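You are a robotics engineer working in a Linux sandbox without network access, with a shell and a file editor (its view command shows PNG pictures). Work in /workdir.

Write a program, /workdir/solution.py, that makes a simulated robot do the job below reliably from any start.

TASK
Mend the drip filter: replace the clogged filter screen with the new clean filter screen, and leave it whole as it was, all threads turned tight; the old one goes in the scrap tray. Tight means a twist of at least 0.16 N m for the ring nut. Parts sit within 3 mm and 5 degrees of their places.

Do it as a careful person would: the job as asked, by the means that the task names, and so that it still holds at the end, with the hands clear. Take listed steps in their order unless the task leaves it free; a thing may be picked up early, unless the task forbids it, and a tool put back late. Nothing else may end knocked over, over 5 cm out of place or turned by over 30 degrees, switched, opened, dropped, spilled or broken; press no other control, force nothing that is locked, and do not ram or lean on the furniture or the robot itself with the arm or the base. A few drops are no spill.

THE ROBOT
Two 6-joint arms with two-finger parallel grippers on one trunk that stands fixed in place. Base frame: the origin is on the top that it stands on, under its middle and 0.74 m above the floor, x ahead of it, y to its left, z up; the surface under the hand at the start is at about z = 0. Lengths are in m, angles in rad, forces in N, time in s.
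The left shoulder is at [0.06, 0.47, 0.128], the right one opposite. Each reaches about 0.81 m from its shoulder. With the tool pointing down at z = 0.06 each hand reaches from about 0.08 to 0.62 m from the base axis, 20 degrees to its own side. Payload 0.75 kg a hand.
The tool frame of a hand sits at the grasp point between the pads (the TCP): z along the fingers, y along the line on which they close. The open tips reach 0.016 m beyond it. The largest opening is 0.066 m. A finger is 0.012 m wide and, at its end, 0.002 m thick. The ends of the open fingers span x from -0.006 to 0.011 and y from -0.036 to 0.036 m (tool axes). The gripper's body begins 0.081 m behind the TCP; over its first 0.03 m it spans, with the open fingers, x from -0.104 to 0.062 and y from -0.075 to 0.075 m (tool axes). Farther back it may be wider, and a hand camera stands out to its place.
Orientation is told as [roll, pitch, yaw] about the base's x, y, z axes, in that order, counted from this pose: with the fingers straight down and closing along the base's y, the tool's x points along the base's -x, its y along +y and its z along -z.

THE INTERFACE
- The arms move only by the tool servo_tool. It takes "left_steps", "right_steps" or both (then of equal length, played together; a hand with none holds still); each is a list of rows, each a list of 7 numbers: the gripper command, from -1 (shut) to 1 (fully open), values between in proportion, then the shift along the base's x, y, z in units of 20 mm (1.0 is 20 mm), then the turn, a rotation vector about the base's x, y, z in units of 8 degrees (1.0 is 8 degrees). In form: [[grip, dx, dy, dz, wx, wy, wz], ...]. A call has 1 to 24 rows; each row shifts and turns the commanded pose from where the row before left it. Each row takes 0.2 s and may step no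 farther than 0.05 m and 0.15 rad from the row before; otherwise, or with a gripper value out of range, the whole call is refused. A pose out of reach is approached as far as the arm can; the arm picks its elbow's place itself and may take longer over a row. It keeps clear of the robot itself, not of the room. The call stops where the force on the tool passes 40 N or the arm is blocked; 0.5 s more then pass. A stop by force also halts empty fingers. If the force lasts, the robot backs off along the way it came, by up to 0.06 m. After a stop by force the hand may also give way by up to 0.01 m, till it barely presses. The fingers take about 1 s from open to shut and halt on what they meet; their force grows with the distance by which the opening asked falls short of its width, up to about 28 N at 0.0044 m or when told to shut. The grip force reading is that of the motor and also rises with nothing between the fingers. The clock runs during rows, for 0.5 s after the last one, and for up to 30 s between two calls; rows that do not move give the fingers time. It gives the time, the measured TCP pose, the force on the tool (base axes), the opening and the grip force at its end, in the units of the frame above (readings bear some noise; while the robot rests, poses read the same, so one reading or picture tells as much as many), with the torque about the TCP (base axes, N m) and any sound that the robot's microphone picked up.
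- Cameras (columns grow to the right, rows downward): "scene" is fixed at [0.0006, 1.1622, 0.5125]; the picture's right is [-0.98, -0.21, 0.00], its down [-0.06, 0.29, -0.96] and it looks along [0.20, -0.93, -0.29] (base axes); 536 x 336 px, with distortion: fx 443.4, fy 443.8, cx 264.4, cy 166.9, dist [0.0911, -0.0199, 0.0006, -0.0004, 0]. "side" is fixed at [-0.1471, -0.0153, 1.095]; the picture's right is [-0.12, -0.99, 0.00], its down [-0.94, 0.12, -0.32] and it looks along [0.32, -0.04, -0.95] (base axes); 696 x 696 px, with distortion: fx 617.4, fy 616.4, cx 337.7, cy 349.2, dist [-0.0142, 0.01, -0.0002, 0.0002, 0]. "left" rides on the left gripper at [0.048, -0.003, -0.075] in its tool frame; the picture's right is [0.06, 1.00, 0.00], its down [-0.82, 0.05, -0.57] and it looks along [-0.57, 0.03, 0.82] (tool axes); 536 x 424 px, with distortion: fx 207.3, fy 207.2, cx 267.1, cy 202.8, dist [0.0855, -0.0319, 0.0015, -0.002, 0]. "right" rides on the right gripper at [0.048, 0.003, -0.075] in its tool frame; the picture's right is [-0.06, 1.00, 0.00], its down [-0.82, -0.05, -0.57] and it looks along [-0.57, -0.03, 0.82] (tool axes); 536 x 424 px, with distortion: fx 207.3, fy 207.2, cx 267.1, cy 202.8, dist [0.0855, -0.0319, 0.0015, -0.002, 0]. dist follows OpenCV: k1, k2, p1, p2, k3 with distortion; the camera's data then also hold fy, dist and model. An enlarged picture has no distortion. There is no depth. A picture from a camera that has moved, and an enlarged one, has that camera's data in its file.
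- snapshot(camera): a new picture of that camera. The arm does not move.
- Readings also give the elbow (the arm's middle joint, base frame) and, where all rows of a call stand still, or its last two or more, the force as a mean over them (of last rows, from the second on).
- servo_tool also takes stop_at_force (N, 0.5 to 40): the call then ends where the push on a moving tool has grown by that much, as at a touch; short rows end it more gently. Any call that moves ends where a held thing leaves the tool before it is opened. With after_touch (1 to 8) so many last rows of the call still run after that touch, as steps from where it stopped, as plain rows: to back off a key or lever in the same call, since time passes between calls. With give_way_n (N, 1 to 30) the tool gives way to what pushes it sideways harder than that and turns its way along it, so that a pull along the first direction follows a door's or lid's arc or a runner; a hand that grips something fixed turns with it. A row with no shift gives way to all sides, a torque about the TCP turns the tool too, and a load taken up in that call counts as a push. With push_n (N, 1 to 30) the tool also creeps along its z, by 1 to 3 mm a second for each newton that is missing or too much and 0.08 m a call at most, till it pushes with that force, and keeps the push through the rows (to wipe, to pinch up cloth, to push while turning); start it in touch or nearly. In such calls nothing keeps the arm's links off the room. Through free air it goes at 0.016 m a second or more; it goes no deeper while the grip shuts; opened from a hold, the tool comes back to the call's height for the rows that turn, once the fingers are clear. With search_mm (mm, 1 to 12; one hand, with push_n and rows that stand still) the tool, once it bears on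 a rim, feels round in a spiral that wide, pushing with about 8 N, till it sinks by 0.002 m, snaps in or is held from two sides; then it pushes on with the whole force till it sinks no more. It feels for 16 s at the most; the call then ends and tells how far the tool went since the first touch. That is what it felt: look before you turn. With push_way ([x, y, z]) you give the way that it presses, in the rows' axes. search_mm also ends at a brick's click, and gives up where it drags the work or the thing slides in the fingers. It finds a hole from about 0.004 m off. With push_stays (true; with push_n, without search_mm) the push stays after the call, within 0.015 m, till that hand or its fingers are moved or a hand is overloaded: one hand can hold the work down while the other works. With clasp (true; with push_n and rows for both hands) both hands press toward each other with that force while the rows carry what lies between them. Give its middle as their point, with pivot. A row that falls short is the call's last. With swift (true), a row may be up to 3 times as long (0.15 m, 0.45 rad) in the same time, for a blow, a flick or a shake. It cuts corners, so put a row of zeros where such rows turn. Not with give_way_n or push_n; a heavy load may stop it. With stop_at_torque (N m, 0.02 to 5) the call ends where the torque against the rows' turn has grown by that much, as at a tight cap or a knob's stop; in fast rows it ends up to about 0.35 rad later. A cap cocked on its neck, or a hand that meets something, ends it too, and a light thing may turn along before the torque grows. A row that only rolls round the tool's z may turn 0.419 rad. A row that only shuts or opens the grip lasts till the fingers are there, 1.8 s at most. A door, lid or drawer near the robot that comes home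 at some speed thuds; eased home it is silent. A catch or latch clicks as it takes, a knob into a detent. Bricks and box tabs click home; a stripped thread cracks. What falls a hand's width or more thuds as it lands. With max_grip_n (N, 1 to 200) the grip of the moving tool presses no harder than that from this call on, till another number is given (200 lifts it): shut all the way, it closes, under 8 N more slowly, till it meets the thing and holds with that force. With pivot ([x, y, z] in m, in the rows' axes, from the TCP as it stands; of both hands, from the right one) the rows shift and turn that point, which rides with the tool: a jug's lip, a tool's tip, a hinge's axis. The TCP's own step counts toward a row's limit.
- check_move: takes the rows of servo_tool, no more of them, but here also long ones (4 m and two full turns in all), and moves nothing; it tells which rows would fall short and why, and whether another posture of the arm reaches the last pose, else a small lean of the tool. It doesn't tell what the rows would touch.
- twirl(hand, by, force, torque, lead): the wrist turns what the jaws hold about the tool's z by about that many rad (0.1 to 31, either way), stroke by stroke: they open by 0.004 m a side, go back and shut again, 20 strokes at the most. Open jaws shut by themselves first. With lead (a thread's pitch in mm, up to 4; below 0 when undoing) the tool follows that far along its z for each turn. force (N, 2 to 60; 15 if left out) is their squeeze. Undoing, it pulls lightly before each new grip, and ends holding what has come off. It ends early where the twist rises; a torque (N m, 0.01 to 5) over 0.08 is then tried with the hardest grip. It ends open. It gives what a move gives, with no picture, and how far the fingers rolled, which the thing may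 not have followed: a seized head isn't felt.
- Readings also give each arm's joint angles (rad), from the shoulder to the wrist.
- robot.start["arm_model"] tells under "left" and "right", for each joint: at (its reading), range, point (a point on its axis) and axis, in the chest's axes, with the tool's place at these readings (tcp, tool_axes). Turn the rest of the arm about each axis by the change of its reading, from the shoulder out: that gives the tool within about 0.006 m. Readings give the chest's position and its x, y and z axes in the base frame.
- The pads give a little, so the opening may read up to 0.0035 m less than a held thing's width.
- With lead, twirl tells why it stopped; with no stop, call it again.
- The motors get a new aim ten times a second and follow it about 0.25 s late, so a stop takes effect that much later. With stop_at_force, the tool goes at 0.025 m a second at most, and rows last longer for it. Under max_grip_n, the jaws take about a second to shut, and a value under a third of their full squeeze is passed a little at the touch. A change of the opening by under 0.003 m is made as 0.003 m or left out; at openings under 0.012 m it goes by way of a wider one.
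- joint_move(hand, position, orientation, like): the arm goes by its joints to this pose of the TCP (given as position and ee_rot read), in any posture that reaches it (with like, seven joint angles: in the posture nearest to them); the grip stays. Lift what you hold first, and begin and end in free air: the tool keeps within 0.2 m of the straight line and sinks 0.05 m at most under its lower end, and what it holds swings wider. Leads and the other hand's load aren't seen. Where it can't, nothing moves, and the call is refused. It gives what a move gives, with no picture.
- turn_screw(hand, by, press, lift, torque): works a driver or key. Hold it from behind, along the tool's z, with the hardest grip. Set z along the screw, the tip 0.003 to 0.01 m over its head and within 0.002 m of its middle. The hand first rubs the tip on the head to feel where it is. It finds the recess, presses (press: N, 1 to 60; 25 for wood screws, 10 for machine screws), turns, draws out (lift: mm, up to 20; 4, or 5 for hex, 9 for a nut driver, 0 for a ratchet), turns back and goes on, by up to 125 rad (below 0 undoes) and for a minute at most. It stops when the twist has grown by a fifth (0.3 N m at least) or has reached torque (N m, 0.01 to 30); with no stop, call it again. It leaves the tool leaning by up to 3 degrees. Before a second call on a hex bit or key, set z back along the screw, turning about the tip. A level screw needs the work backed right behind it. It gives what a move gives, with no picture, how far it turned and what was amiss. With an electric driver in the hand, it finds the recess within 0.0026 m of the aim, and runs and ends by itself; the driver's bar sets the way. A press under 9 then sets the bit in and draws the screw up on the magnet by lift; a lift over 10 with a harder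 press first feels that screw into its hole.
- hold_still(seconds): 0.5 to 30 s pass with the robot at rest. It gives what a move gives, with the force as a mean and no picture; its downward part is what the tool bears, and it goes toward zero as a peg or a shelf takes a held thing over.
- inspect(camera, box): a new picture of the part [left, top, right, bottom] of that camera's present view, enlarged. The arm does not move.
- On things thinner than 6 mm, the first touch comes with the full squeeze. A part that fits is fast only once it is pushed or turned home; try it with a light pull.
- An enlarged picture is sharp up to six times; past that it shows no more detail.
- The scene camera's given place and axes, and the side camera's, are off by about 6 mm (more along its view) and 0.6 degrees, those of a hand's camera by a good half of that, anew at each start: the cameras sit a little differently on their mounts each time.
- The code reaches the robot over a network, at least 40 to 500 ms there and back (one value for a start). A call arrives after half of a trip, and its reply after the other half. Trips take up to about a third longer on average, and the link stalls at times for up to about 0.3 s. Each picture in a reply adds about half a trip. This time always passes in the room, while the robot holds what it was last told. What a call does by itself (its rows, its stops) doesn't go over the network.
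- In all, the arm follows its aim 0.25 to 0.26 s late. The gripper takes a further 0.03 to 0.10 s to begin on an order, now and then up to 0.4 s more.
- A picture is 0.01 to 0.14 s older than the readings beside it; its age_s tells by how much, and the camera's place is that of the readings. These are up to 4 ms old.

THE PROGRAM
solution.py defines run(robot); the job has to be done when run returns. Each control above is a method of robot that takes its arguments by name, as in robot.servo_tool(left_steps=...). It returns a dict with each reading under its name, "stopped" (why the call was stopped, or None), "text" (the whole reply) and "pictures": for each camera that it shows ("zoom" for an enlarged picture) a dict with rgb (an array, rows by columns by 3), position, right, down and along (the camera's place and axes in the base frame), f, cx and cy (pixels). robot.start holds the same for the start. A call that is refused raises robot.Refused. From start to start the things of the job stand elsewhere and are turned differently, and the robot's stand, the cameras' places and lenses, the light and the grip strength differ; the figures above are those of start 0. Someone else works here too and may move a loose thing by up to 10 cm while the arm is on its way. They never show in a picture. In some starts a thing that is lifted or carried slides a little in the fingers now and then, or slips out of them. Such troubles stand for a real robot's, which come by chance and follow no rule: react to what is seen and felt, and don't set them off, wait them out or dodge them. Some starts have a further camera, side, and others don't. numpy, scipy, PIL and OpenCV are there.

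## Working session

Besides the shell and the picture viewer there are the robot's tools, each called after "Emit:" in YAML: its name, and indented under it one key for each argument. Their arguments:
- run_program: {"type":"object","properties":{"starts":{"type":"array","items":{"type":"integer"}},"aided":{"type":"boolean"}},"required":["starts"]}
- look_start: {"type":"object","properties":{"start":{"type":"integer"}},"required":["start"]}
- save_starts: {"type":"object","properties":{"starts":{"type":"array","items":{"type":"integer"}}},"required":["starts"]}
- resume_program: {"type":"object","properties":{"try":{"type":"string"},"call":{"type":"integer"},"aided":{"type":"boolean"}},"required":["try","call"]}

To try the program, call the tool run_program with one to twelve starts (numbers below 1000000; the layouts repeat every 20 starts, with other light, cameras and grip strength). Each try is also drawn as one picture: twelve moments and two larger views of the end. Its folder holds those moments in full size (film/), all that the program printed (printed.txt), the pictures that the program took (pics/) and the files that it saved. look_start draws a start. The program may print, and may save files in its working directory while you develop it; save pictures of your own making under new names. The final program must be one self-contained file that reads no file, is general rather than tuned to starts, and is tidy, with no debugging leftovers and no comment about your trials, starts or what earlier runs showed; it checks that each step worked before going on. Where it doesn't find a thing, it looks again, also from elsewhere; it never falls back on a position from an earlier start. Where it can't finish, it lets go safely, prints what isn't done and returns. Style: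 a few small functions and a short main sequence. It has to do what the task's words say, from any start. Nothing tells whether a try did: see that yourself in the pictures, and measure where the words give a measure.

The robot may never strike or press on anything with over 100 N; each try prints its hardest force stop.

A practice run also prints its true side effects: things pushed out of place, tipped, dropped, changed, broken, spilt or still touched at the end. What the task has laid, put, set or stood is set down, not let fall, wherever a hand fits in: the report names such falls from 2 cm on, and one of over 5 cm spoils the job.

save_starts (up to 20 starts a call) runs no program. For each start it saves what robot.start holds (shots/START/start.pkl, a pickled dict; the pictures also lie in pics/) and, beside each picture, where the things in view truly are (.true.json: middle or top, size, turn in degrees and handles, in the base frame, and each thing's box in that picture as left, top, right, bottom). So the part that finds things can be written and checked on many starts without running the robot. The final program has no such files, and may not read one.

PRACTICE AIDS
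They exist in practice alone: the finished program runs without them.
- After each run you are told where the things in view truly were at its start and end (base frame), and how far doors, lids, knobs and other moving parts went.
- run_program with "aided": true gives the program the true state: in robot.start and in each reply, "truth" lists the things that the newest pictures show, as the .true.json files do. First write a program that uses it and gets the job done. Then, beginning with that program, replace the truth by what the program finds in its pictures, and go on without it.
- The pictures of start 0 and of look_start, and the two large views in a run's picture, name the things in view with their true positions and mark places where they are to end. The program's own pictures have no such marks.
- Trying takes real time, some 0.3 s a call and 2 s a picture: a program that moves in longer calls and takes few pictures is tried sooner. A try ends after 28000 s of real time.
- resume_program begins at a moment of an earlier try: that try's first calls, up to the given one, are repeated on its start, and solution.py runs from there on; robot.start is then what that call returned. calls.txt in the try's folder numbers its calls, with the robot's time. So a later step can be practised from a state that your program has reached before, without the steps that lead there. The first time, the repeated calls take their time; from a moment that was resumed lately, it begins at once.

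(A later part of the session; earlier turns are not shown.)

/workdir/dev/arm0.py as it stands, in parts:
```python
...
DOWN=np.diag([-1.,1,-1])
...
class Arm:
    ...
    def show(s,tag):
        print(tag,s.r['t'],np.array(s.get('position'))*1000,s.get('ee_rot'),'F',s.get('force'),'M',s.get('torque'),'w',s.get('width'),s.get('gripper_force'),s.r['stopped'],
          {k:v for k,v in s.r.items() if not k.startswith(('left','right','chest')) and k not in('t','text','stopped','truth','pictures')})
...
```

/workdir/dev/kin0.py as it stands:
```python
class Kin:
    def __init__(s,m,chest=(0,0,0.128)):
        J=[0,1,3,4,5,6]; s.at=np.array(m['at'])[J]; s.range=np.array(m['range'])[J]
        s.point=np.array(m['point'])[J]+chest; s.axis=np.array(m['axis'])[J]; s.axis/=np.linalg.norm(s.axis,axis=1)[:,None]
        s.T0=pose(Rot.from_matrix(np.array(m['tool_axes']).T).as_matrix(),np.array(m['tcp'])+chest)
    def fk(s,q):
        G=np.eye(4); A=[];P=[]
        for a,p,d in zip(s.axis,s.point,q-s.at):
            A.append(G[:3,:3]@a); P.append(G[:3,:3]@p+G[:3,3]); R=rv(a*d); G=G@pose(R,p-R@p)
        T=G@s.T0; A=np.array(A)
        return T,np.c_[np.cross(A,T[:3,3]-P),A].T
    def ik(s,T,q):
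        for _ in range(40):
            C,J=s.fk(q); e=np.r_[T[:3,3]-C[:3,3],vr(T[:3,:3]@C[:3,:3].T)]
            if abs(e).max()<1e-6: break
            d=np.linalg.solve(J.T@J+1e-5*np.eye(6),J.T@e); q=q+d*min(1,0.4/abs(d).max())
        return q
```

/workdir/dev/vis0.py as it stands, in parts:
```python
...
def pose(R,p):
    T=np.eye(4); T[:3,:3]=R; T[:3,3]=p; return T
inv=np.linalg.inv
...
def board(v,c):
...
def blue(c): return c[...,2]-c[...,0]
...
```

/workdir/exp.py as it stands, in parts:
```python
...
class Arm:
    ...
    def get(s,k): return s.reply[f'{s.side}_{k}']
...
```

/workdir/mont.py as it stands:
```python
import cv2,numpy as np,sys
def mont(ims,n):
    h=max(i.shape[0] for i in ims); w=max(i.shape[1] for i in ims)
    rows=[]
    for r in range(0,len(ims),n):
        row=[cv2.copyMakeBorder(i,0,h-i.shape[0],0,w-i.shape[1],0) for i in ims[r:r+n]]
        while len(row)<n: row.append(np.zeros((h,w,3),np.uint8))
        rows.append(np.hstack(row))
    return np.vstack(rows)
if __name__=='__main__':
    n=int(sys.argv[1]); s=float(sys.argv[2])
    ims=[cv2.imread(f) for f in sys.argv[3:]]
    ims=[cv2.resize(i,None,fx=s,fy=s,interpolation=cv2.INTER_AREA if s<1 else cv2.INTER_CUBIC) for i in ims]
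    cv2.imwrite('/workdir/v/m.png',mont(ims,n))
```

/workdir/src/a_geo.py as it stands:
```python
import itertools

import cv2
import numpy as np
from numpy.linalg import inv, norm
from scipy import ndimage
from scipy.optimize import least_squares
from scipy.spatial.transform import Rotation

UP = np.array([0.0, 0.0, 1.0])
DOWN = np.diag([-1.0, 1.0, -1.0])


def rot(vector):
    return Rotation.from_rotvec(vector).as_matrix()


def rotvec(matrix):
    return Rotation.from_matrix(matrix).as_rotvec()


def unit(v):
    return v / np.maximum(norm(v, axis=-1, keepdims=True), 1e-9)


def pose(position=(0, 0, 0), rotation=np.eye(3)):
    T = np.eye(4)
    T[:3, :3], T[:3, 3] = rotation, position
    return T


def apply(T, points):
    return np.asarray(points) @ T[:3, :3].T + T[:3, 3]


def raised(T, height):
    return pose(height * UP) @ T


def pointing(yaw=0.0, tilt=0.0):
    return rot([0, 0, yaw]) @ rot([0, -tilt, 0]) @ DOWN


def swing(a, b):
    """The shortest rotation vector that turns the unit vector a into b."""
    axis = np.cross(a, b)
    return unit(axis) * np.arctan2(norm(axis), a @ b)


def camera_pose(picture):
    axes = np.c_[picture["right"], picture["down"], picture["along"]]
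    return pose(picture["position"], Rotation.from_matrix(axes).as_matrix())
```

View /workdir/v/m.png

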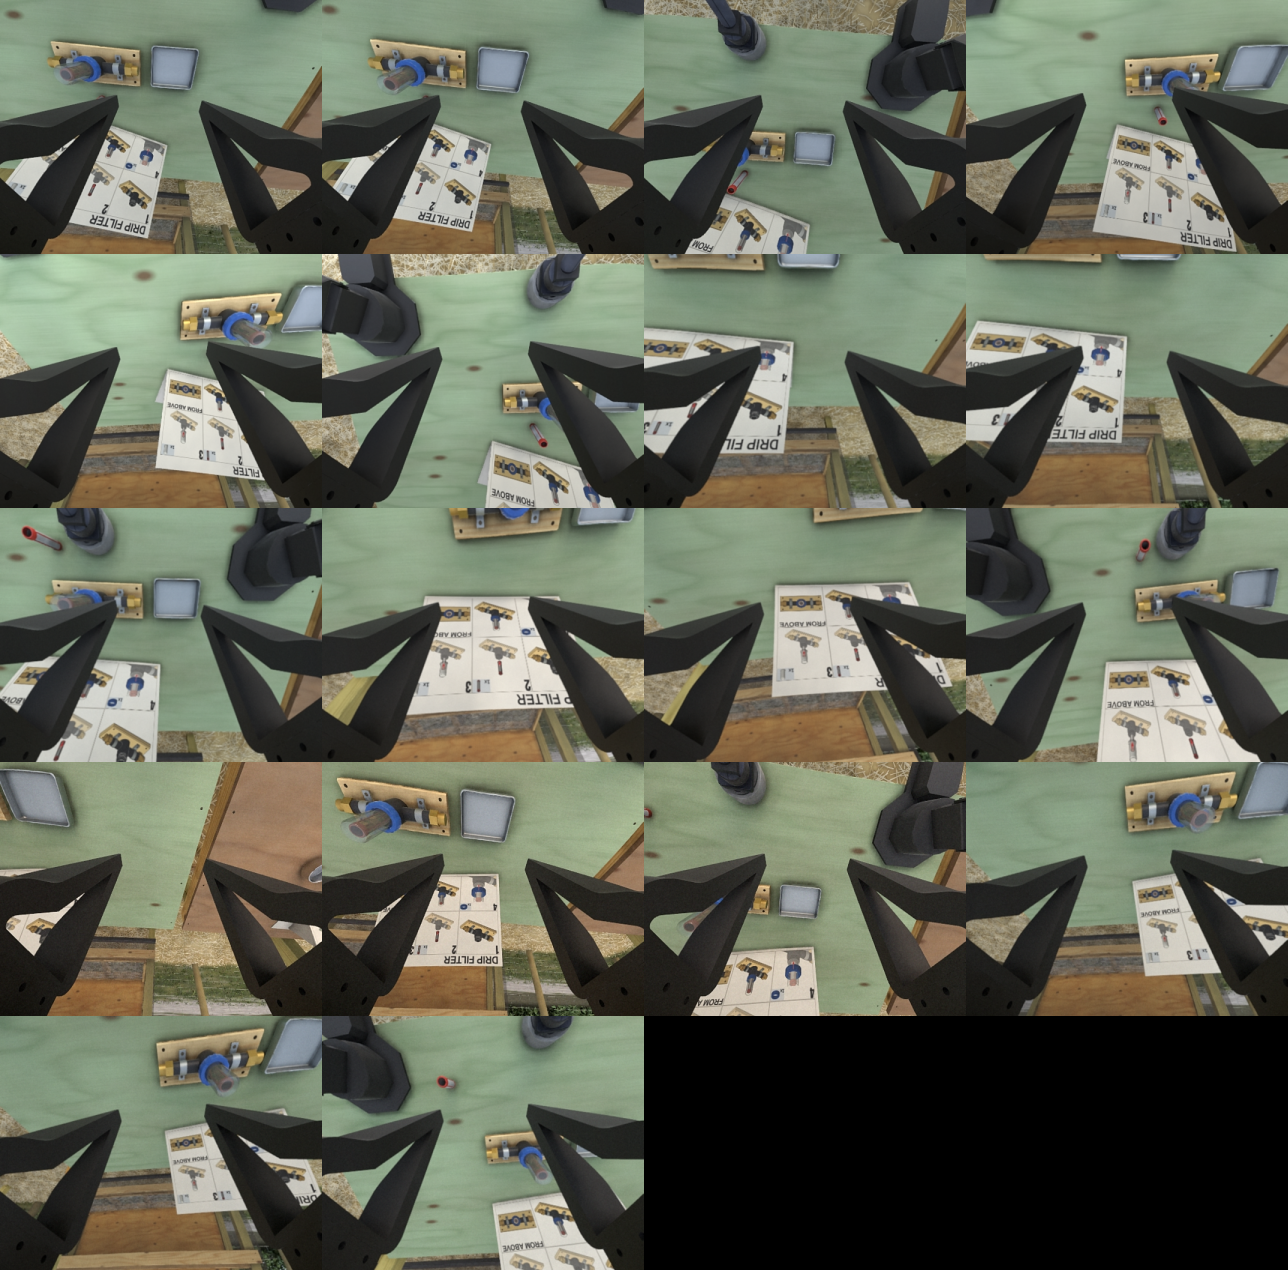

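```bash
cd /workdir && cat > src/b_vis.py <<'EOF'


class View:
    """A picture, the pose T of its camera, and maps of how red, blue, dark or bare each pixel is."""

    def __init__(self, picture, T):
        self.T = T
        self.focal = np.array([picture["f"], picture.get("fy", picture["f"])])
        self.centre = np.array([picture["cx"], picture["cy"]])
        self.lens = np.array(picture.get("dist", np.zeros(5)), float)
        rgb = np.asarray(picture["rgb"], np.float32)
        r, g, b = cv2.split(rgb)
        self.light = rgb.mean(-1)
        self.dark = -np.log(self.light + 25)
        self.red = np.clip((r - g) / (3 * self.light + 40) / 0.35, 0, 1)
        self.blue = np.clip((b - r) / (3 * self.light + 40) / 0.3, 0, 1)
        smooth = np.log(cv2.GaussianBlur(rgb, (0, 0), 1) + 5)
        hue = smooth[..., ::2] - smooth[..., 1:2]
        greenish = (hue.max(-1) < -0.05) & (self.light > 60)
        hue -= np.median(hue[greenish], axis=0) if greenish.any() else 0
        self.table = (np.clip(2 - norm(hue, axis=-1) / 0.07, 0, 1) * (self.light > 50)).astype(np.float32)
        self.metal = (np.clip(hue[..., 1] / 0.15, 0, 1) * (hue[..., 0] < hue[..., 1] + 0.03) * (self.light > 60))

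    def pixels(self, points, T=None):
        T = self.T if T is None else T
        q = (np.asarray(points) - T[:3, 3]) @ T[:3, :3]
        x, y = np.moveaxis(q[..., :2] / np.maximum(q[..., 2:], 1e-3), -1, 0)
        k1, k2, p1, p2, k3 = self.lens
        r = np.minimum(x * x + y * y, 3.2)
        gain = 1 + r * (k1 + r * (k2 + r * k3))
        bent = [x * gain + 2 * p1 * x * y + p2 * (r + 2 * x * x), y * gain + 2 * p2 * x * y + p1 * (r + 2 * y * y)]
        return np.stack(bent, -1) * self.focal + self.centre

    def sample(self, image, points):
        uv = np.moveaxis(self.pixels(points)[..., ::-1], -1, 0)
        return ndimage.map_coordinates(image, uv, np.float32, order=1)

    def at_height(self, pixels, z):
        K = np.array([[self.focal[0], 0, self.centre[0]], [0, self.focal[1], self.centre[1]], [0, 0, 1]])
        flat = cv2.undistortPoints(np.asarray(pixels, float).reshape(-1, 1, 2), K, self.lens)[:, 0]
        rays = np.c_[flat, np.ones(len(flat))] @ self.T[:3, :3].T
        return self.T[:3, 3] + rays * (z - self.T[2, 3]) / np.minimum(rays[:, 2:], -0.05)


def grid(centre, half, step):
    ticks = np.arange(-half, half + step / 2, step)
    return np.stack(np.meshgrid(ticks, ticks, [0], indexing="ij"), -1)[:, :, 0] + centre


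def circle(radius, z=0.0, count=32):
    angles = np.arange(count) * 2 * np.pi / count
    return np.c_[radius * np.cos(angles), radius * np.sin(angles), np.full(count, z)]


def peaks(image, width, least, most):
    """Row and column of the strongest local maxima."""
    found = np.argwhere((image == ndimage.maximum_filter(image, width)) & (image > least))
    return found[np.argsort(-image[tuple(found.T)])[:most]]
EOF
cat > dev/t6.py <<'EOF'
import pickle,sys
exec(open('src/a_geo.py').read()+open('src/b_vis.py').read())
from mont import mont
ims=[]
for s in (1,2,8,5):
    d=pickle.load(open(f'runs/015_start{s}/survey.pkl','rb'))
    for k in (0,2):
        p=d[k][1]; v=View(p,camera_pose(p))
        ims.append(np.asarray(p['rgb'])[:300,:,::-1]); ims.append((np.dstack([np.maximum(v.blue,v.metal*.6),v.table*.6,v.red])*255).astype(np.uint8)[:300])
cv2.imwrite('v/m.png',cv2.resize(mont(ims,4),None,fx=.62,fy=.62,interpolation=cv2.INTER_AREA))
EOF
PYTHONPATH=. python3 dev/t6.py
```

```text
Traceback (most recent call last):
  File "/workdir/dev/t6.py", line 2, in <module>
    exec(open('src/a_geo.py').read()+open('src/b_vis.py').read())
    ~~~~^^^^^^^^^^^^^^^^^^^^^^^^^^^^^^^^^^^^^^^^^^^^^^^^^^^^^^^^^
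  File "<string>", line 3, in <module>
ModuleNotFoundError: No module named 'cv2'
```

View /workdir/v/m.png

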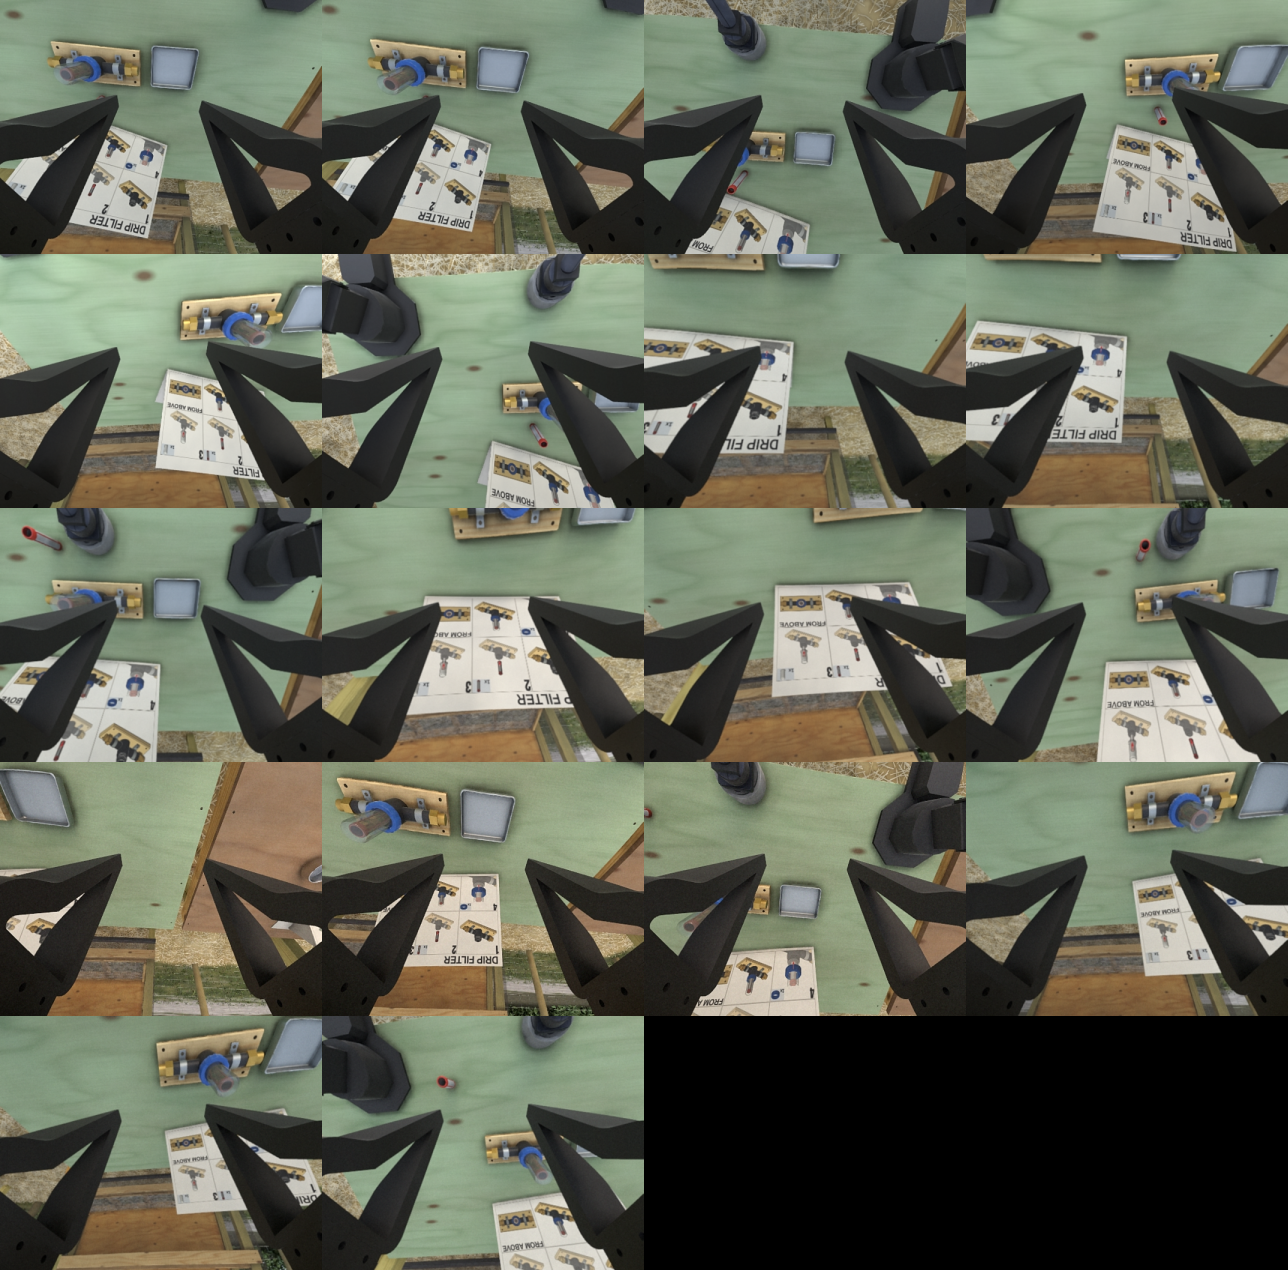

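```bash
cd /workdir && sed -i 's/^import pickle,sys/import pickle,sys; sys.path.insert(0,"\/workdir")/' dev/t6.py && rm -f v/m.png && python3 dev/t6.py && ls -la v/m.png
```

```text
-rw-r--r-- 1 agent agent 1173953 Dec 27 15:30 v/m.png
```

View /workdir/v/m.png

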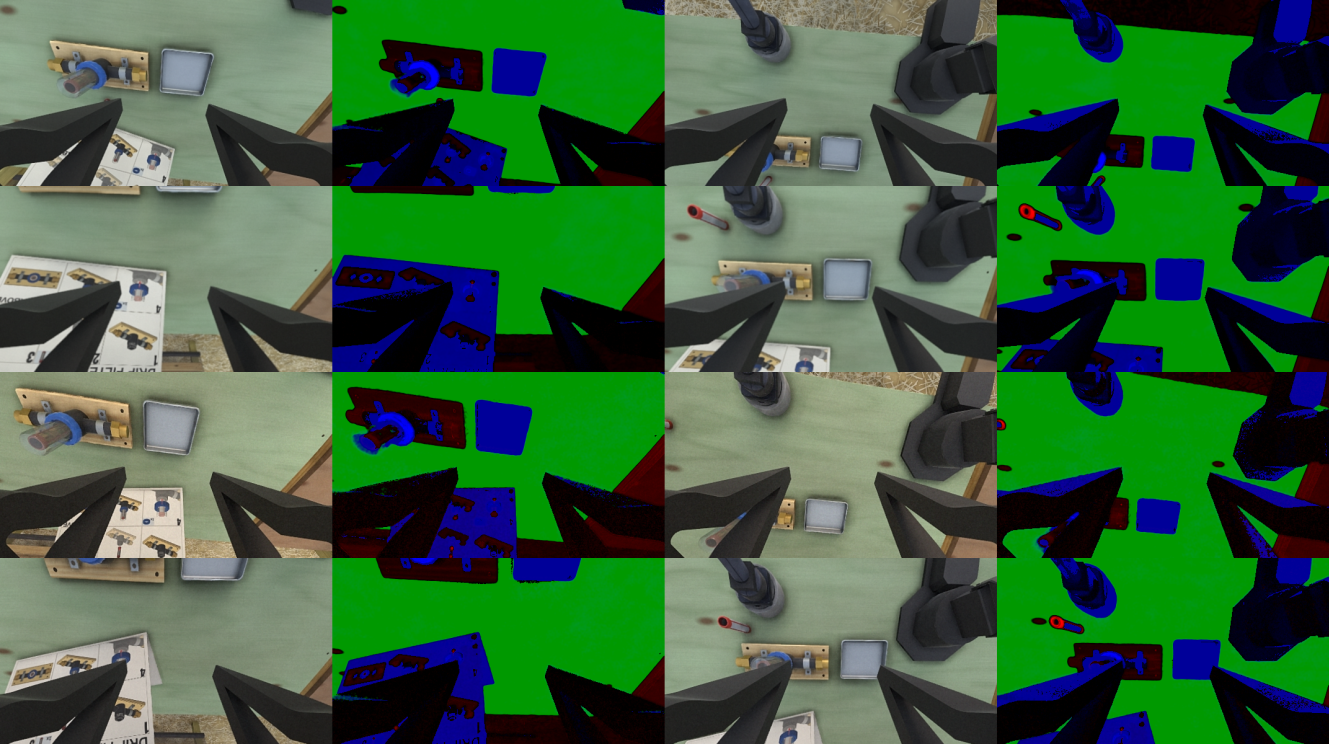

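```bash
cd /workdir && cat > src/c_fit.py <<'EOF'


def outline(view, solids, T):
    """Points on the outline of convex solids at the pose T, and the way out at each, in the solids' frame."""
    eye = apply(inv(T), view.T[:3, 3])
    points, outward = [], []
    for solid in solids:
        flat = view.pixels(apply(T, solid)).astype(np.float32)
        hull = cv2.convexHull(flat, returnPoints=False)[:, 0]
        hull = np.r_[hull, hull[0]]
        run = np.r_[0, np.cumsum(norm(np.diff(flat[hull], axis=0), axis=1) + 1e-6)]
        edge, share = np.divmod(np.interp((np.arange(56) + 0.5) / 56 * run[-1], run, np.arange(len(hull))), 1)
        start, along = solid[hull][edge.astype(int)], np.diff(solid[hull], axis=0)[edge.astype(int)]
        here = start + share[:, None] * along
        across = unit(np.cross(along, here - eye))
        points.append(here)
        outward.append(across * np.sign((across * (here - solid.mean(0))).sum(1, keepdims=True)))
    points = np.concatenate(points)
    pixel = norm(points - eye, axis=1, keepdims=True) / view.focal[0]
    return points, np.concatenate(outward) * pixel


def fit(view, shade, solids, T, spread, pivot=(0, 0, 0)):
    """The pose near T at which the solids' outline lies on edges of the map `shade`, and how much of it does.

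    `spread` tells how far off T may be: turns about the pivot, then shifts, along T's own axes."""
    spread, pivot, rng = np.asarray(spread, float), np.asarray(pivot, float), np.random.default_rng(0)

    def moved(x):
        R = rot(x[:3] * spread[:3])
        return T @ pose(pivot + x[3:] * spread[3:] - R @ pivot, R)

    x, scatter = np.zeros(6), np.eye(6)
    for _ in range(7):
        points, outward = outline(view, solids, moved(x))
        trials = rng.multivariate_normal(x, scatter, 250)
        turns, shifts = rot(trials[:, :3] * spread[:3]).transpose(0, 2, 1), trials[:, None, 3:] * spread[3:]
        centres = view.pixels(apply(T, (points - pivot) @ turns + pivot + shifts))
        blur = np.clip(0.3 * norm(centres.std(0), axis=1).mean(), 0.7, 12)
        soft = cv2.GaussianBlur(shade, (0, 0), blur)
        inside, outside = (view.sample(soft, apply(T, (points + side * blur * outward - pivot) @ turns + pivot + shifts))
                           for side in (-1, 1))
        score = np.clip(inside - outside, -0.2, 0.5).mean(1)
        best = trials[np.argsort(-score * np.exp(-0.02 * (trials ** 2).sum(1)))[:25]]
        x, scatter = best.mean(0), 0.85 * np.cov(best.T) + 0.15 * scatter
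    for reach in (4, 3, 2):
        points, outward = outline(view, solids, moved(x))
        steps = np.linspace(-reach - 2, reach + 2, 8 * reach + 17)
        profile = view.sample(shade, apply(moved(x), points[:, None] + outward[:, None] * steps[:, None]))
        fall = -ndimage.gaussian_filter1d(profile, 3, order=1)[:, 8:-8] * 10
        strength = np.clip(fall.max(1) / 0.25 - 0.3, 0, 1)
        crest = np.maximum(fall - 0.8 * fall.max(1, keepdims=True), 1e-9)
        offset = crest @ steps[8:-8] / crest.sum(1)
        seen, normal = apply(moved(x), points + outward * offset[:, None]), outward @ moved(x)[:3, :3].T

        def misses(x):
            return ((apply(moved(x), points) - seen) * normal).sum(1) / (normal ** 2).sum(1)

        for _ in range(3):
            weight = np.sqrt(strength / (1 + (misses(x) / 0.7) ** 2))
            x = least_squares(lambda x: np.r_[weight * misses(x), x], x).x
    return moved(x), np.mean(strength * (abs(misses(x)) < 1))


def match_screws(view, board, turn):
    """Dark dots that lie as the board's screws do: (screws, dots, the board's pose by them), or None."""
    ground = grid(board[:3, 3] + 0.021 * UP, 0.17, 0.0007)
    dark = cv2.GaussianBlur(view.sample(view.dark + 6, ground), (0, 0), 0.8)
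    around = cv2.circle(np.zeros((19, 19), np.uint8), (9, 9), 8, 1)
    core = cv2.erode(dark, cv2.getStructuringElement(cv2.MORPH_ELLIPSE, (5, 5)))
    dots = ground[tuple(peaks(cv2.GaussianBlur(core - cv2.dilate(dark, around), (0, 0), 1), 9, 0.07, 25).T)]
    screws = apply(board, SCREWS)
    want, have = screws[:, :2] @ [1, 1j], dots[:, :2] @ [1, 1j]
    middle, best, found = board[:2, 3] @ [1, 1j], 3, None
    for (a, b), (i, j) in itertools.product(itertools.combinations(range(8), 2), itertools.permutations(range(len(dots)), 2)):
        k = (have[i] - have[j]) / (want[a] - want[b])
        shift = (middle - want[a]) * k + have[i] - middle
        if abs(abs(k) - 1) > 0.15 or abs(np.angle(k)) > turn or abs(shift) > 0.06:
            continue
        gaps = abs(((want - want[a]) * k + have[i])[:, None] - have)
        score = np.clip(1 - (gaps.min(1) / 0.008) ** 2, 0, 1).sum()
        if score > best:
            hit = gaps.min(1) < 0.008
            there = pose([shift.real, shift.imag, 0]) @ board @ pose(rotation=rot(np.angle(k) * UP))
            best, found = score, (screws[hit], dots[gaps.argmin(1)[hit]], there)
    return found


def dot_centre(view, point):
    """The exact middle of the screw head near `point`, or None if it isn't in plain view."""
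    for _ in range(3):
        offsets = grid(np.zeros(3), 0.0065, 0.0002)
        light, radius = view.sample(view.light, point + offsets), norm(offsets, axis=-1)
        rim, plane = (radius > 0.005) & (radius < 0.0063), offsets + UP
        light = light / np.maximum(plane @ np.linalg.lstsq(plane[rim], light[rim], rcond=None)[0], 1)
        depth = 1 - np.median(light[radius < 0.002])
        if depth < 0.15 or light[rim].std() > 0.3 * depth or light[rim].min() <= 0:
            return None
        weight = np.clip(((1 - light) / depth - 0.3) / 0.4, 0, 1) * (radius < 0.0052)
        point = point + np.tensordot(weight, offsets, 2) / weight.sum()
    return point


def align(view, points, seen):
    """Moves the view's camera so that `points` appear where `seen` now do; gives the worst miss in pixels."""
    pixels, start = view.pixels(seen), view.T

    def misses(x):
        T = start @ pose(x[3:] * 0.1, rot(x[:3] * 0.3))
        return np.r_[(view.pixels(points, T) - pixels).ravel() / 0.2, x]

    x = least_squares(misses, np.zeros(6), loss="soft_l1").x
    view.T = start @ pose(x[3:] * 0.1, rot(x[:3] * 0.3))
    return norm(view.pixels(points) - pixels, axis=1).max()


def fix_on_board(view, board):
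    """Puts the view's camera where the board's screws say that it is; False if too few of them show."""
    match, before = match_screws(view, board, 0.25), view.T
    if match and len(match[0]) >= 5:
        align(view, *match[:2])
        for _ in range(2):
            pairs = [(screw, dot_centre(view, screw)) for screw in apply(board, SCREWS)]
            pairs = [(screw, dot) for screw, dot in pairs if dot is not None and norm(screw - dot) < 0.003]
            miss = align(view, *np.swapaxes(pairs, 0, 1)) if len(pairs) >= 5 else np.inf
        if miss < 1 and norm(rotvec(view.T[:3, :3] @ before[:3, :3].T)) < 0.25:
            return True
    view.T = before
    return False
EOF
cat > src/b0_const.py <<'EOF'


def band(radius, bottom, top):
    return np.r_[circle(radius, bottom), circle(radius, top)]


SCREWS = np.array([(i * x, j * y, z) for x, y, z in ((0.037, 0.105, 0.0185), (0.026, 0.06, 0.0255))
                   for i in (-1, 1) for j in (-1, 1)])
SCREEN = [band(0.012, 0, 0.008), band(0.012, 0.077, 0.085)]
NUT = [band(0.029, 0, 0.02)]
TRAY = [np.array(list(itertools.product((-0.055, 0.055), (-0.065, 0.065), (0, 0.028))))]
FINGERS = [np.array([(x, side * y, z) for x, y, z in ((-0.0061, 0.033, -0.02), (-0.0002, 0.033, 0.0144), (0.0092, 0.033, 0.0144),
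            (0.0092, 0.0354, 0.0144), (0.0144, 0.0405, -0.006), (0.005, 0.04, -0.02))]) for side in (-1, 1)]
EOF
cat > dev/t7.py <<'EOF'
import pickle,sys,time; sys.path.insert(0,'/workdir')
old={}; exec(open('dev/vis0.py').read()+open('dev/kin0.py').read()+open('dev/arm0.py').read(),old)
exec(''.join(open(f'src/{n}.py').read() for n in ('a_geo','b_vis','b0_const','c_fit')))
np.set_printoptions(suppress=True,precision=1,linewidth=200)
def reading(r,side): return pose(r[side+'_position'],Rotation.from_euler('xyz',r[side+'_ee_rot']).as_matrix()@DOWN)
for s in range(20):
    st=pickle.load(open(f'shots/{s}/start.pkl','rb')); o=''
    for side,sg in (('left',1),('right',-1)):
        p=st['pictures'][side]; M0=inv(reading(st,side))@camera_pose(p); t=time.time()
        v=View(p,M0); T,q=fit(v,v.dark+6,FINGERS,np.eye(4),[0,0,0,.005,.005,.005])
        Mo=old['fingers'](old['View'](p),sg); D=inv(old['MN'](sg))@M0
        o+=f" {side} given-nom {D[:3,3]*1000} {np.degrees(norm(rotvec(D[:3,:3]))):.2f} shift {-T[:3,3]*1000} new-old {((inv(T)@M0)[:3,3]-Mo[:3,3])*1000} q {q:.2f} |"
    print(s,o)
EOF
python3 dev/t7.py
```

```text
0  left given-nom [-0.1 -0.6  1.8] 0.11 shift [ 3.9  2.1 -3.4] new-old [ 0.1  0.1 -0.4] q 0.61 | right given-nom [-0.4  0.  -0.7] 0.11 shift [ 2.8  2.7 -4.6] new-old [-0.   0.  -0.2] q 0.61 |
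1  left given-nom [ 0.3 -1.2  1.2] 0.05 shift [ 2.1  0.8 -3.1] new-old [-0.1  0.1 -0.2] q 0.61 | right given-nom [ 0.   0.9 -0.1] 0.10 shift [-4.  -2.1  2.1] new-old [-0.1 -0.1 -0.4] q 0.58 |
2  left given-nom [-0.2 -0.6  1.5] 0.14 shift [-0.9  0.9 -0.9] new-old [ 0.  -0.  -0.2] q 0.60 | right given-nom [-0.   0.  -0.7] 0.09 shift [-4.6 -2.   2.9] new-old [-0.   0.  -0.4] q 0.58 |
3  left given-nom [ 0.2 -0.3  1.5] 0.17 shift [-1.4  0.8 -0.6] new-old [ 0.   0.1 -0.5] q 0.61 | right given-nom [-0.6  0.3 -0.6] 0.20 shift [-2.2 -2.2 -0. ] new-old [-0.1  0.  -0.4] q 0.59 |
4  left given-nom [-0.6 -0.9  1.4] 0.11 shift [ 0.8  2.5 -6.4] new-old [ 0.1 -0.2 -0.4] q 0.57 | right given-nom [ 0.3  0.2 -0.6] 0.12 shift [-1.  -1.2 -1. ] new-old [-0.  -0.2 -0.3] q 0.59 |
5  left given-nom [-0.1 -1.2  1.1] 0.06 shift [ 2.7 -3.3  1. ] new-old [ 0.1 -0.1 -0.5] q 0.62 | right given-nom [ 0.2  0.3 -0.3] 0.13 shift [ 1.8 -0.1 -1.7] new-old [ 0.2 -0.1 -0.4] q 0.61 |
6  left given-nom [ 0.4 -0.8  1.5] 0.14 shift [ 0.4 -1.9  1.7] new-old [ 0.   0.2 -0.4] q 0.62 | right given-nom [-0.6  0.7 -0.5] 0.12 shift [ 0.6 -0.1  0.8] new-old [-0.1 -0.  -0.3] q 0.61 |
7  left given-nom [-0.3 -0.4  1.3] 0.13 shift [-0.7 -0.1  0.9] new-old [-0.   0.1 -0.6] q 0.62 | right given-nom [ 0.2 -0.1 -0.5] 0.07 shift [ 1.3 -0.5 -0.9] new-old [-0.   0.1 -0.5] q 0.61 |
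8  left given-nom [ 0.3 -0.6  1.4] 0.21 shift [-0.1 -2.3 -4.3] new-old [-0.1 -0.2 -0.4] q 0.62 | right given-nom [-0.3 -0.5 -0.3] 0.17 shift [-3.9 -1.7 -1.6] new-old [ 0.  -0.1 -0.5] q 0.61 |
9  left given-nom [ 0.6 -1.4  1.2] 0.12 shift [-1.7  2.  -4.2] new-old [ 0.   0.2 -0.4] q 0.59 | right given-nom [ 0.2  0.6 -0.2] 0.14 shift [ 4.9 -2.  -0.6] new-old [-0.   0.  -0.4] q 0.62 |
10  left given-nom [ 0.5 -0.4  1.3] 0.06 shift [ 5.   1.  -8.4] new-old [ 0.1  0.1 -0.2] q 0.60 | right given-nom [-0.3  0.2 -0.5] 0.05 shift [-2.3  2.5 -2.2] new-old [ 0.   0.1 -0.3] q 0.55 |
11  left given-nom [ 0.3 -0.8  1. ] 0.16 shift [-0.8 -0.   0.3] new-old [ 0.   0.2 -0.2] q 0.61 | right given-nom [ 0.2  0.4 -0.1] 0.20 shift [-3.5  0.7  0.5] new-old [ 0.2  0.1 -0.6] q 0.54 |
12  left given-nom [ 0.  -0.6  1.7] 0.05 shift [ 4.8  0.5 -6.5] new-old [ 0.1  0.1 -0.6] q 0.61 | right given-nom [-0.6  0.5 -0.6] 0.11 shift [-2.7 -1.8  1.2] new-old [0.  0.2 0. ] q 0.56 |
13  left given-nom [ 0.  -0.6  1.3] 0.08 shift [-0.9  1.5 -1.1] new-old [ 0.1  0.1 -0.5] q 0.61 | right given-nom [-0.5  0.3 -0.4] 0.04 shift [-1.  -3.4  4.4] new-old [ 0.1 -0.  -0.6] q 0.61 |
14  left given-nom [-0.3 -1.2  1.1] 0.02 shift [-0.6  0.8 -0.2] new-old [ 0.1 -0.  -0.3] q 0.61 | right given-nom [ 0.2  0.1 -0.7] 0.09 shift [-0.7 -3.5  1.5] new-old [ 0.1 -0.1 -0.4] q 0.61 |
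15  left given-nom [ 0.3 -0.4  1.5] 0.07 shift [-1.8  0.8  2.7] new-old [ 0.1 -0.1 -0.4] q 0.60 | right given-nom [-1.   0.3 -0.4] 0.08 shift [-0.4  3.1  1.2] new-old [ 0.2 -0.1 -0.6] q 0.61 |
16  left given-nom [ 0.3 -0.3  1.7] 0.13 shift [ 2.1 -0.1 -5.9] new-old [-0.   0.2 -0.4] q 0.61 | right given-nom [-0.8  0.5 -0.5] 0.04 shift [1.7 2.7 2.2] new-old [ 0.1  0.  -0.4] q 0.60 |
17  left given-nom [ 0.2 -1.1  1. ] 0.10 shift [ 1.7  0.5 -1.8] new-old [ 0.  -0.1 -0.3] q 0.56 | right given-nom [ 0.1  0.6 -0.3] 0.11 shift [1.7 0.8 2.5] new-old [ 0.1  0.  -0.4] q 0.55 |
18  left given-nom [-0.2 -0.3  1.6] 0.18 shift [ 0.5  5.1 -1.6] new-old [ 0.  -0.2 -0.2] q 0.60 | right given-nom [-0.2 -0.  -0.8] 0.20 shift [ 0.2 -4.4 -0.8] new-old [ 0.1 -0.3 -0.4] q 0.61 |
19  left given-nom [-0.6 -0.9  1.3] 0.06 shift [ 3.6 -0.8 -3.2] new-old [ 0.1 -0.1 -0.3] q 0.60 | right given-nom [ 0.6  0.3 -0.5] 0.07 shift [-3.9  2.4  2. ] new-old [ 0.   0.1 -0.6] q 0.58 |
```

```bash
cd /workdir && cat > dev/t8.py <<'EOF'
import pickle,sys,time; sys.path.insert(0,'/workdir')
exec(''.join(open(f'src/{n}.py').read() for n in ('a_geo','b_vis','b0_const','c_fit')))
from mont import mont
np.set_printoptions(suppress=True,precision=1,linewidth=200)
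ims=[]
def draw(p,v,solids,T):
    P,N=outline(v,solids,T); u=v.pixels(apply(T,P)); c=u.mean(0); h=int(max(abs(u-c).max()+6,20))
    k=160/(2*h); A=np.array([[k,0,80-k*c[0]],[0,k,80-k*c[1]]]); im=cv2.warpAffine(np.asarray(p['rgb'])[...,::-1].copy(),A,(160,160),flags=cv2.INTER_CUBIC)
    for x in u@A[:,:2].T+A[:,2]: im[int(round(x[1]))%160,int(round(x[0]))%160]=(0,255,255)
    ims.append(im)
for s in range(10):
    d=pickle.load(open(f'runs/015_start{s}/survey.pkl','rb')); tr={t['name']:t for x in d for t in x[2] if 'centre' in t}
    c=np.array(tr['ring nut']['centre'])*[1,1,0]
    for side,p,_ in d:
        v=View(p,camera_pose(p)); t=time.time(); o=f'{s} {side[0]}'
        for P in v.at_height(peaks(cv2.GaussianBlur(v.blue,(0,0),5),41,0.2,3)[:,::-1],0.09) if v.blue.max()>0.6 and len(peaks(cv2.GaussianBlur(v.blue,(0,0),5),41,0.2,3)) else []:
            m=match_screws(v,pose(P*[1,1,0]),1.6)
            o+=f' cand {(P-c)[:2]*1000} '+('-' if m is None else f'{len(m[0])} {fix_on_board(View(p,v.T),m[2])}')
        ok=fix_on_board(v,pose(c)); o+=f' FIX {ok}'
        pk=peaks(cv2.GaussianBlur(v.red,(0,0),2),15,0.3,4)
        for P in (v.at_height(pk[:,::-1],0.081) if len(pk) else []):
            T,q=fit(v,v.red,SCREEN,pose(P*[1,1,0]),[.03,.03,0,.006,.006,.005],[0,0,0.081])
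            o+=f" scr {(apply(T,[0,0,.043])-tr['clean filter screen']['centre'])*1000} {q:.2f}"
            if q>0.25: draw(p,v,SCREEN,T)
        print(o,round(time.time()-t,1))
cv2.imwrite('v/m.png',mont(ims[:24],8))
EOF
rm -f v/m.png; python3 dev/t8.py
```

```text
0 l cand [38.2 39.2] 7 True cand [267.3 230.8] - FIX True scr [-0.4 -0.3 -0.5] 0.52 scr [-0.5 -4.9 -6.5] 0.52 scr [466.9 198.3  -1.1] 0.18 scr [ 0.8 52.7  3.4] 0.18 1.1
0 r cand [12.1 -7.2] - cand [219.7 113.8] - FIX False scr [10.  16.9  0.7] 0.15 scr [3150.6 1008.7    5.6] 0.00 scr [2339.4   31.7    0. ] 0.00 scr [3351.5  627.8    7.3] 0.00 0.9
0 l cand [15.2 42.2] 4 False cand [269.9 230.2] - cand [348.3 192.1] - FIX False scr [25.2 41.3  1.3] 0.22 scr [471.5  21.2   1.1] 0.15 0.7
0 r cand [-19.1  14. ] - cand [-226.   -23.7] - cand [-179.7  -68.7] - FIX False scr [ 1.5 23.3  1.3] 0.32 scr [470.6 210.8   1. ] 0.17 0.6
1 l cand [ 8.9 30.9] 6 True cand [319.8 142.6] - cand [280.6  22.4] - FIX True scr [1939.6  467.5   -4.3] 0.18 scr [1354.3 -124.4   11.8] 0.17 scr [1677.1 -102.     0. ] 0.00 scr [449.3 -80.9  -1.5] 0.25 1.3
1 r cand [  4.  -17.3] 6 True FIX True scr [1691.2 -174.2    0. ] 0.00 scr [1990.2  450.4    1.7] 0.00 scr [2250.4  215.2    8.7] 0.17 scr [2378.2  147.3   -3.5] 0.18 0.7
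1 l cand [11.7 22.5] - cand [318.2 134.3] - cand [284.6  15.6] - FIX False scr [24.1 -7.6 -1.1] 0.76 0.2
1 r cand [ -2.3 -13.4] - cand [306.5 139. ] - cand [280.  26.] - FIX False scr [22.5  9.4 -1. ] 0.68 0.2
2 l cand [221.4  96.4] - FIX False scr [1763.1   68.2    0. ] 0.00 scr [1786.8  538.     0. ] 0.00 scr [1507.    50.7    0. ] 0.00 scr [2070.4  369.1   -0.2] 0.00 0.4
2 r cand [214.8  52.1] - FIX False scr [558.7 109.5   0.8] 0.17 scr [1895.   -92.9    0. ] 0.00 scr [1798.4  372.     0. ] 0.00 scr [1620.5 -152.3    0. ] 0.00 0.4
2 l cand [-13.4  23.3] 6 True cand [215. 107.] - cand [286.3  52.9] - FIX True scr [-0.7 -2.6 -3.1] 0.75 scr [-2.5 -6.7 -8.7] 0.75 scr [605.6 -36.3  -0.6] 0.21 scr [674.7 -70.5  -0.7] 0.23 0.7
2 r cand [-21. -31.] 6 True cand [286.4  48.9] - cand [-170.7  -24.4] - FIX True scr [-0.4  0.5 -3.8] 0.60 scr [-1.2  0.9 -6.4] 0.60 scr [603.  129.   -0.4] 0.21 scr [593.5 -87.6   2.2] 0.17 0.7
3 l cand [-1.1  6.9] - cand [165.  228.9] - cand [224.4 209.3] - FIX False scr [-13.2 -13.4  -2.2] 0.70 scr [294.7 141.9  -0.4] 0.14 scr [ 410.1 -435.1    1.9] 0.22 scr [301.3 -45.4   1. ] 0.16 0.5
3 r cand [-6.5 19.9] - cand [173.6 170.1] - FIX False scr [-20.1  35.5   1.5] 0.68 scr [306.3 195.2   1.5] 0.16 scr [1233.3 -163.     1.5] 0.01 scr [1882.1  531.4    0.6] 0.00 0.5
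3 l cand [-9.8 15.1] 5 True cand [156.9 237. ] - cand [226.1 214. ] - FIX True scr [ 0.7 -0.1  0.4] 0.32 scr [371.9 153.1  -0.9] 0.24 scr [366.5 -41.5   2. ] 0.19 scr [449.9 167.2  -0.7] 0.26 0.7
3 r cand [-38.2  30.5] - cand [185.1 174.3] - cand [-210.3  -52.7] - FIX False scr [-13.7  41.2   3.2] 0.28 0.2
4 l cand [-2.  13.8] 5 True cand [204.8 200.8] - FIX True scr [ 531.  -149.8    0.2] 0.21 scr [1844.5  -52.4    0. ] 0.00 scr [1538.8  -58.8    0. ] 0.00 scr [1938.   445.1    0. ] 0.00 0.6
4 r cand [-29.2 -19.9] 7 True FIX True scr [ 528.3 -536.5  -12.2] 0.27 scr [1564.6 -186.5    0. ] 0.00 scr [1838.4 -134.2    0. ] 0.00 scr [2362.2  224.6   -0.2] 0.00 0.6
4 l cand [-23.8 -20.5] - cand [194.3 202.2] - cand [277.1 147.8] - FIX False scr [  0.5 -17.3  -3. ] 0.68 scr [  1.  -21.3  -8.4] 0.68 scr [-7.  35.   3.7] 0.13 0.4
4 r cand [-36.1 -22.7] 4 False cand [-303.1   20.6] - cand [-312.6   63.7] - FIX False scr [-19.3   0.5   1.2] 0.69 scr [495.3   0.8   2.6] 0.16 0.4
5 l cand [38.7  1.2] 4 False cand [215.3   5.4] - cand [ 259.1 -110.6] - FIX False scr [2335.7    3.7    0. ] 0.00 scr [2844.   771.8    0.4] 0.00 scr [1830.1   -5.9    0. ] 0.00 scr [3110.5  437.1    0. ] 0.00 0.5
5 r cand [181.5 -10.9] - FIX False scr [1302.6 -106.4    0.4] 0.00 scr [1513.3  -41.     0. ] 0.00 scr [1657.1  385.7    0.1] 0.00 scr [1126.7  -30.1    0. ] 0.01 0.4
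5 l cand [-5.3 12. ] 6 True cand [205.7  33.2] - cand [295.8 -39.9] - FIX True scr [-0.2 -2.  -2.8] 0.79 scr [-1.1 -5.  -7.6] 0.79 0.5
5 r cand [-17.6  -5.1] 4 False FIX False scr [-20.1  14.    5.3] 0.58 scr [-21.   15.3   1.5] 0.58 scr [536.4  60.5  -0.6] 0.22 scr [600.6  80.7   0.3] 0.20 0.5
6 l cand [-35.6 -15.8] 7 True cand [205.  107.4] - cand [-10.7 215.2] - FIX True scr [1972.6  594.     0.1] 0.00 scr [1734.1   65.     0. ] 0.00 scr [1471.    27.    -9.1] 0.13 scr [2214.3  382.4    0.1] 0.00 0.7
6 r cand [ 20.1 -41.8] 6 True FIX True scr [-3.4  2.8 -4.3] 0.63 scr [-3.4  2.8 -4.4] 0.62 scr [ 435.6 -471.9   -2.5] 0.17 0.5
6 l cand [-28.    0.2] 4 False cand [193.9 110.8] - cand [287.2  79.5] - FIX False scr [-11.5 -33.1   0.7] 0.69 scr [-10.6 -37.4  -4.7] 0.69 0.4
6 r cand [ 27.2 -41.2] - cand [-277.4 -102.3] - cand [-220.5 -152.5] - FIX False scr [ 14.  -15.5  -4.9] 0.67 0.3
7 l cand [-11.8   2.6] - cand [120.6 132. ] - cand [168.6  91.2] - FIX False scr [1415.7  516.8    0. ] 0.00 scr [1285.7  120.    -2.9] 0.00 scr [1455.4  146.6    0. ] 0.00 0.6
7 r cand [ 13.2 -27.5] - cand [144.3 119. ] - cand [194.6 134.5] - FIX False 0.2
7 l cand [112.6 133.5] - cand [172.   91.5] - cand [-229.1  -73. ] - FIX True scr [496. 216.  -0.] 0.20 scr [10.8 69.4  4.5] 0.17 scr [564.9 194.8  -1. ] 0.21 scr [674.2  38.5  -0.1] 0.22 0.7
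7 r cand [140.5 128.9] - cand [-22.2   8.5] - cand [202.6 140.4] - FIX False scr [ 3.3 -3.7 -1.3] 0.88 scr [461.8 176.1  -0.3] 0.14 0.5
8 l cand [-19.5  43.5] 6 True cand [178.2 217.7] - FIX True scr [1651.4   85.9   -2.7] 0.16 scr [1906.5  106.2   -0. ] 0.00 scr [2042.7  600.3    0. ] 0.00 scr [2360.7  390.8   -2.2] 0.00 0.9
8 r cand [-40.2 -32.1] 7 True cand [220.2 176.8] - cand [-51.9 193. ] - FIX True scr [2279.8  631.1    1.2] 0.00 scr [1967.    21.2    0. ] 0.00 scr [1611.1  -16.1    0. ] 0.00 scr [2437.5  385.4   -1.4] 0.00 0.9
8 l cand [174.5 203.5] - cand [-39.8  16.6] - cand [272.8 160. ] - FIX False scr [-17.6  89.1   4.2] 0.20 scr [498.9 749.   -0.5] 0.13 scr [478.2 282.6  -2.4] 0.17 scr [ 59.8 784.1   3. ] 0.12 0.7
8 r cand [-46.8 -16.9] - cand [-317.9    5.4] - cand [170.6  80.3] - FIX False scr [-22.7 -16.2   3.2] 0.59 0.3
9 l cand [255.  165.5] - cand [312.5 117.2] - cand [ 26.2 230.7] - FIX False scr [517.6  -0.1  -0. ] 0.21 scr [1646.7 -130.8    0. ] 0.00 0.5
9 r cand [ 39.9 -16.9] 4 False cand [298.6 171.9] - FIX False scr [2807.5 -231.7    0. ] 0.00 scr [2182.3 -299.2    0. ] 0.00 scr [3529.2  755.2    5.6] 0.00 scr [4216.6  390.8   -1.5] 0.17 0.7
9 l cand [-14.4  -6.7] 5 True cand [242.7 168.6] - cand [310.7 121.4] - FIX True scr [-0.8 -1.6 -3.5] 0.61 scr [-1.6 -4.7 -8.5] 0.61 scr [532.2  42.6  -1.1] 0.21 0.8
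9 r cand [  8.6 -21.7] 6 True cand [-138.7    0.4] - cand [-103.2  -40.2] - FIX True scr [ 0.4  0.3 -0.6] 0.60 scr [ 0.   1.3 -3.5] 0.60 scr [536.7 203.   -1.1] 0.20 scr [472.3  31.9   3.3] 0.15 1.0
```

```bash
cd /workdir && cat > dev/t9.py <<'EOF'
import pickle,sys,json; sys.path.insert(0,'/workdir')
exec(''.join(open(f'src/{n}.py').read() for n in ('a_geo','b_vis')))
from mont import mont
for f in ('254_left','255_zoom'):
    j=json.load(open(f'runs/010_start0/pics/{f}.json')); print({k:v for k,v in j.items() if k in('position','right','down','along','f','fy','cx','cy','width','height','box')})
ims=[]
for s in (0,12,13,14,3,8):
    p=pickle.load(open(f'shots/{s}/start.pkl','rb'))['pictures']['scene']; v=View(p,camera_pose(p)); im=np.asarray(p['rgb'])[...,::-1].copy()
    c=v.pixels([0,0,0.15]); k=2.; A=np.array([[k,0,150-k*c[0]],[0,k,200-k*c[1]]]); im=cv2.warpAffine(im,A,(300,400))
    for z in (0,.05,.1,.15,.2,.3):
        for x in v.pixels(circle(0.045,z,60))@A[:,:2].T+A[:,2]:
            if 0<=x[0]<299 and 0<=x[1]<399: im[int(x[1]),int(x[0])]=(0,255,255)
    ims.append(im); print(s,p['position'])
cv2.imwrite('v/m.png',mont(ims,6))
EOF
rm -f v/m.png; python3 dev/t9.py
```

```text
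{'position': [0.0422, 0.1443, 0.1355], 'right': [-0.0657, 0.9974, 0.0274], 'down': [0.763, 0.0325, 0.6456], 'along': [0.6431, 0.0634, -0.7632], 'f': 207.3, 'cx': 267.1, 'cy': 202.8, 'fy': 207.2}
{'position': [0.0422, 0.1443, 0.1355], 'right': [-0.0656, 0.9974, 0.0275], 'down': [0.763, 0.0324, 0.6456], 'along': [0.643, 0.0634, -0.7632], 'f': 640.4, 'cx': 264.6, 'cy': 429.2}
0 [6.0000e-04 1.1622e+00 5.1250e-01]
12 [-0.136  -0.7503  0.4419]
13 [0.1736 0.7718 0.4422]
14 [ 0.0193 -0.9083  0.5855]
3 [-0.4774 -0.6966  0.4885]
8 [-0.5508  0.667   0.3725]
```

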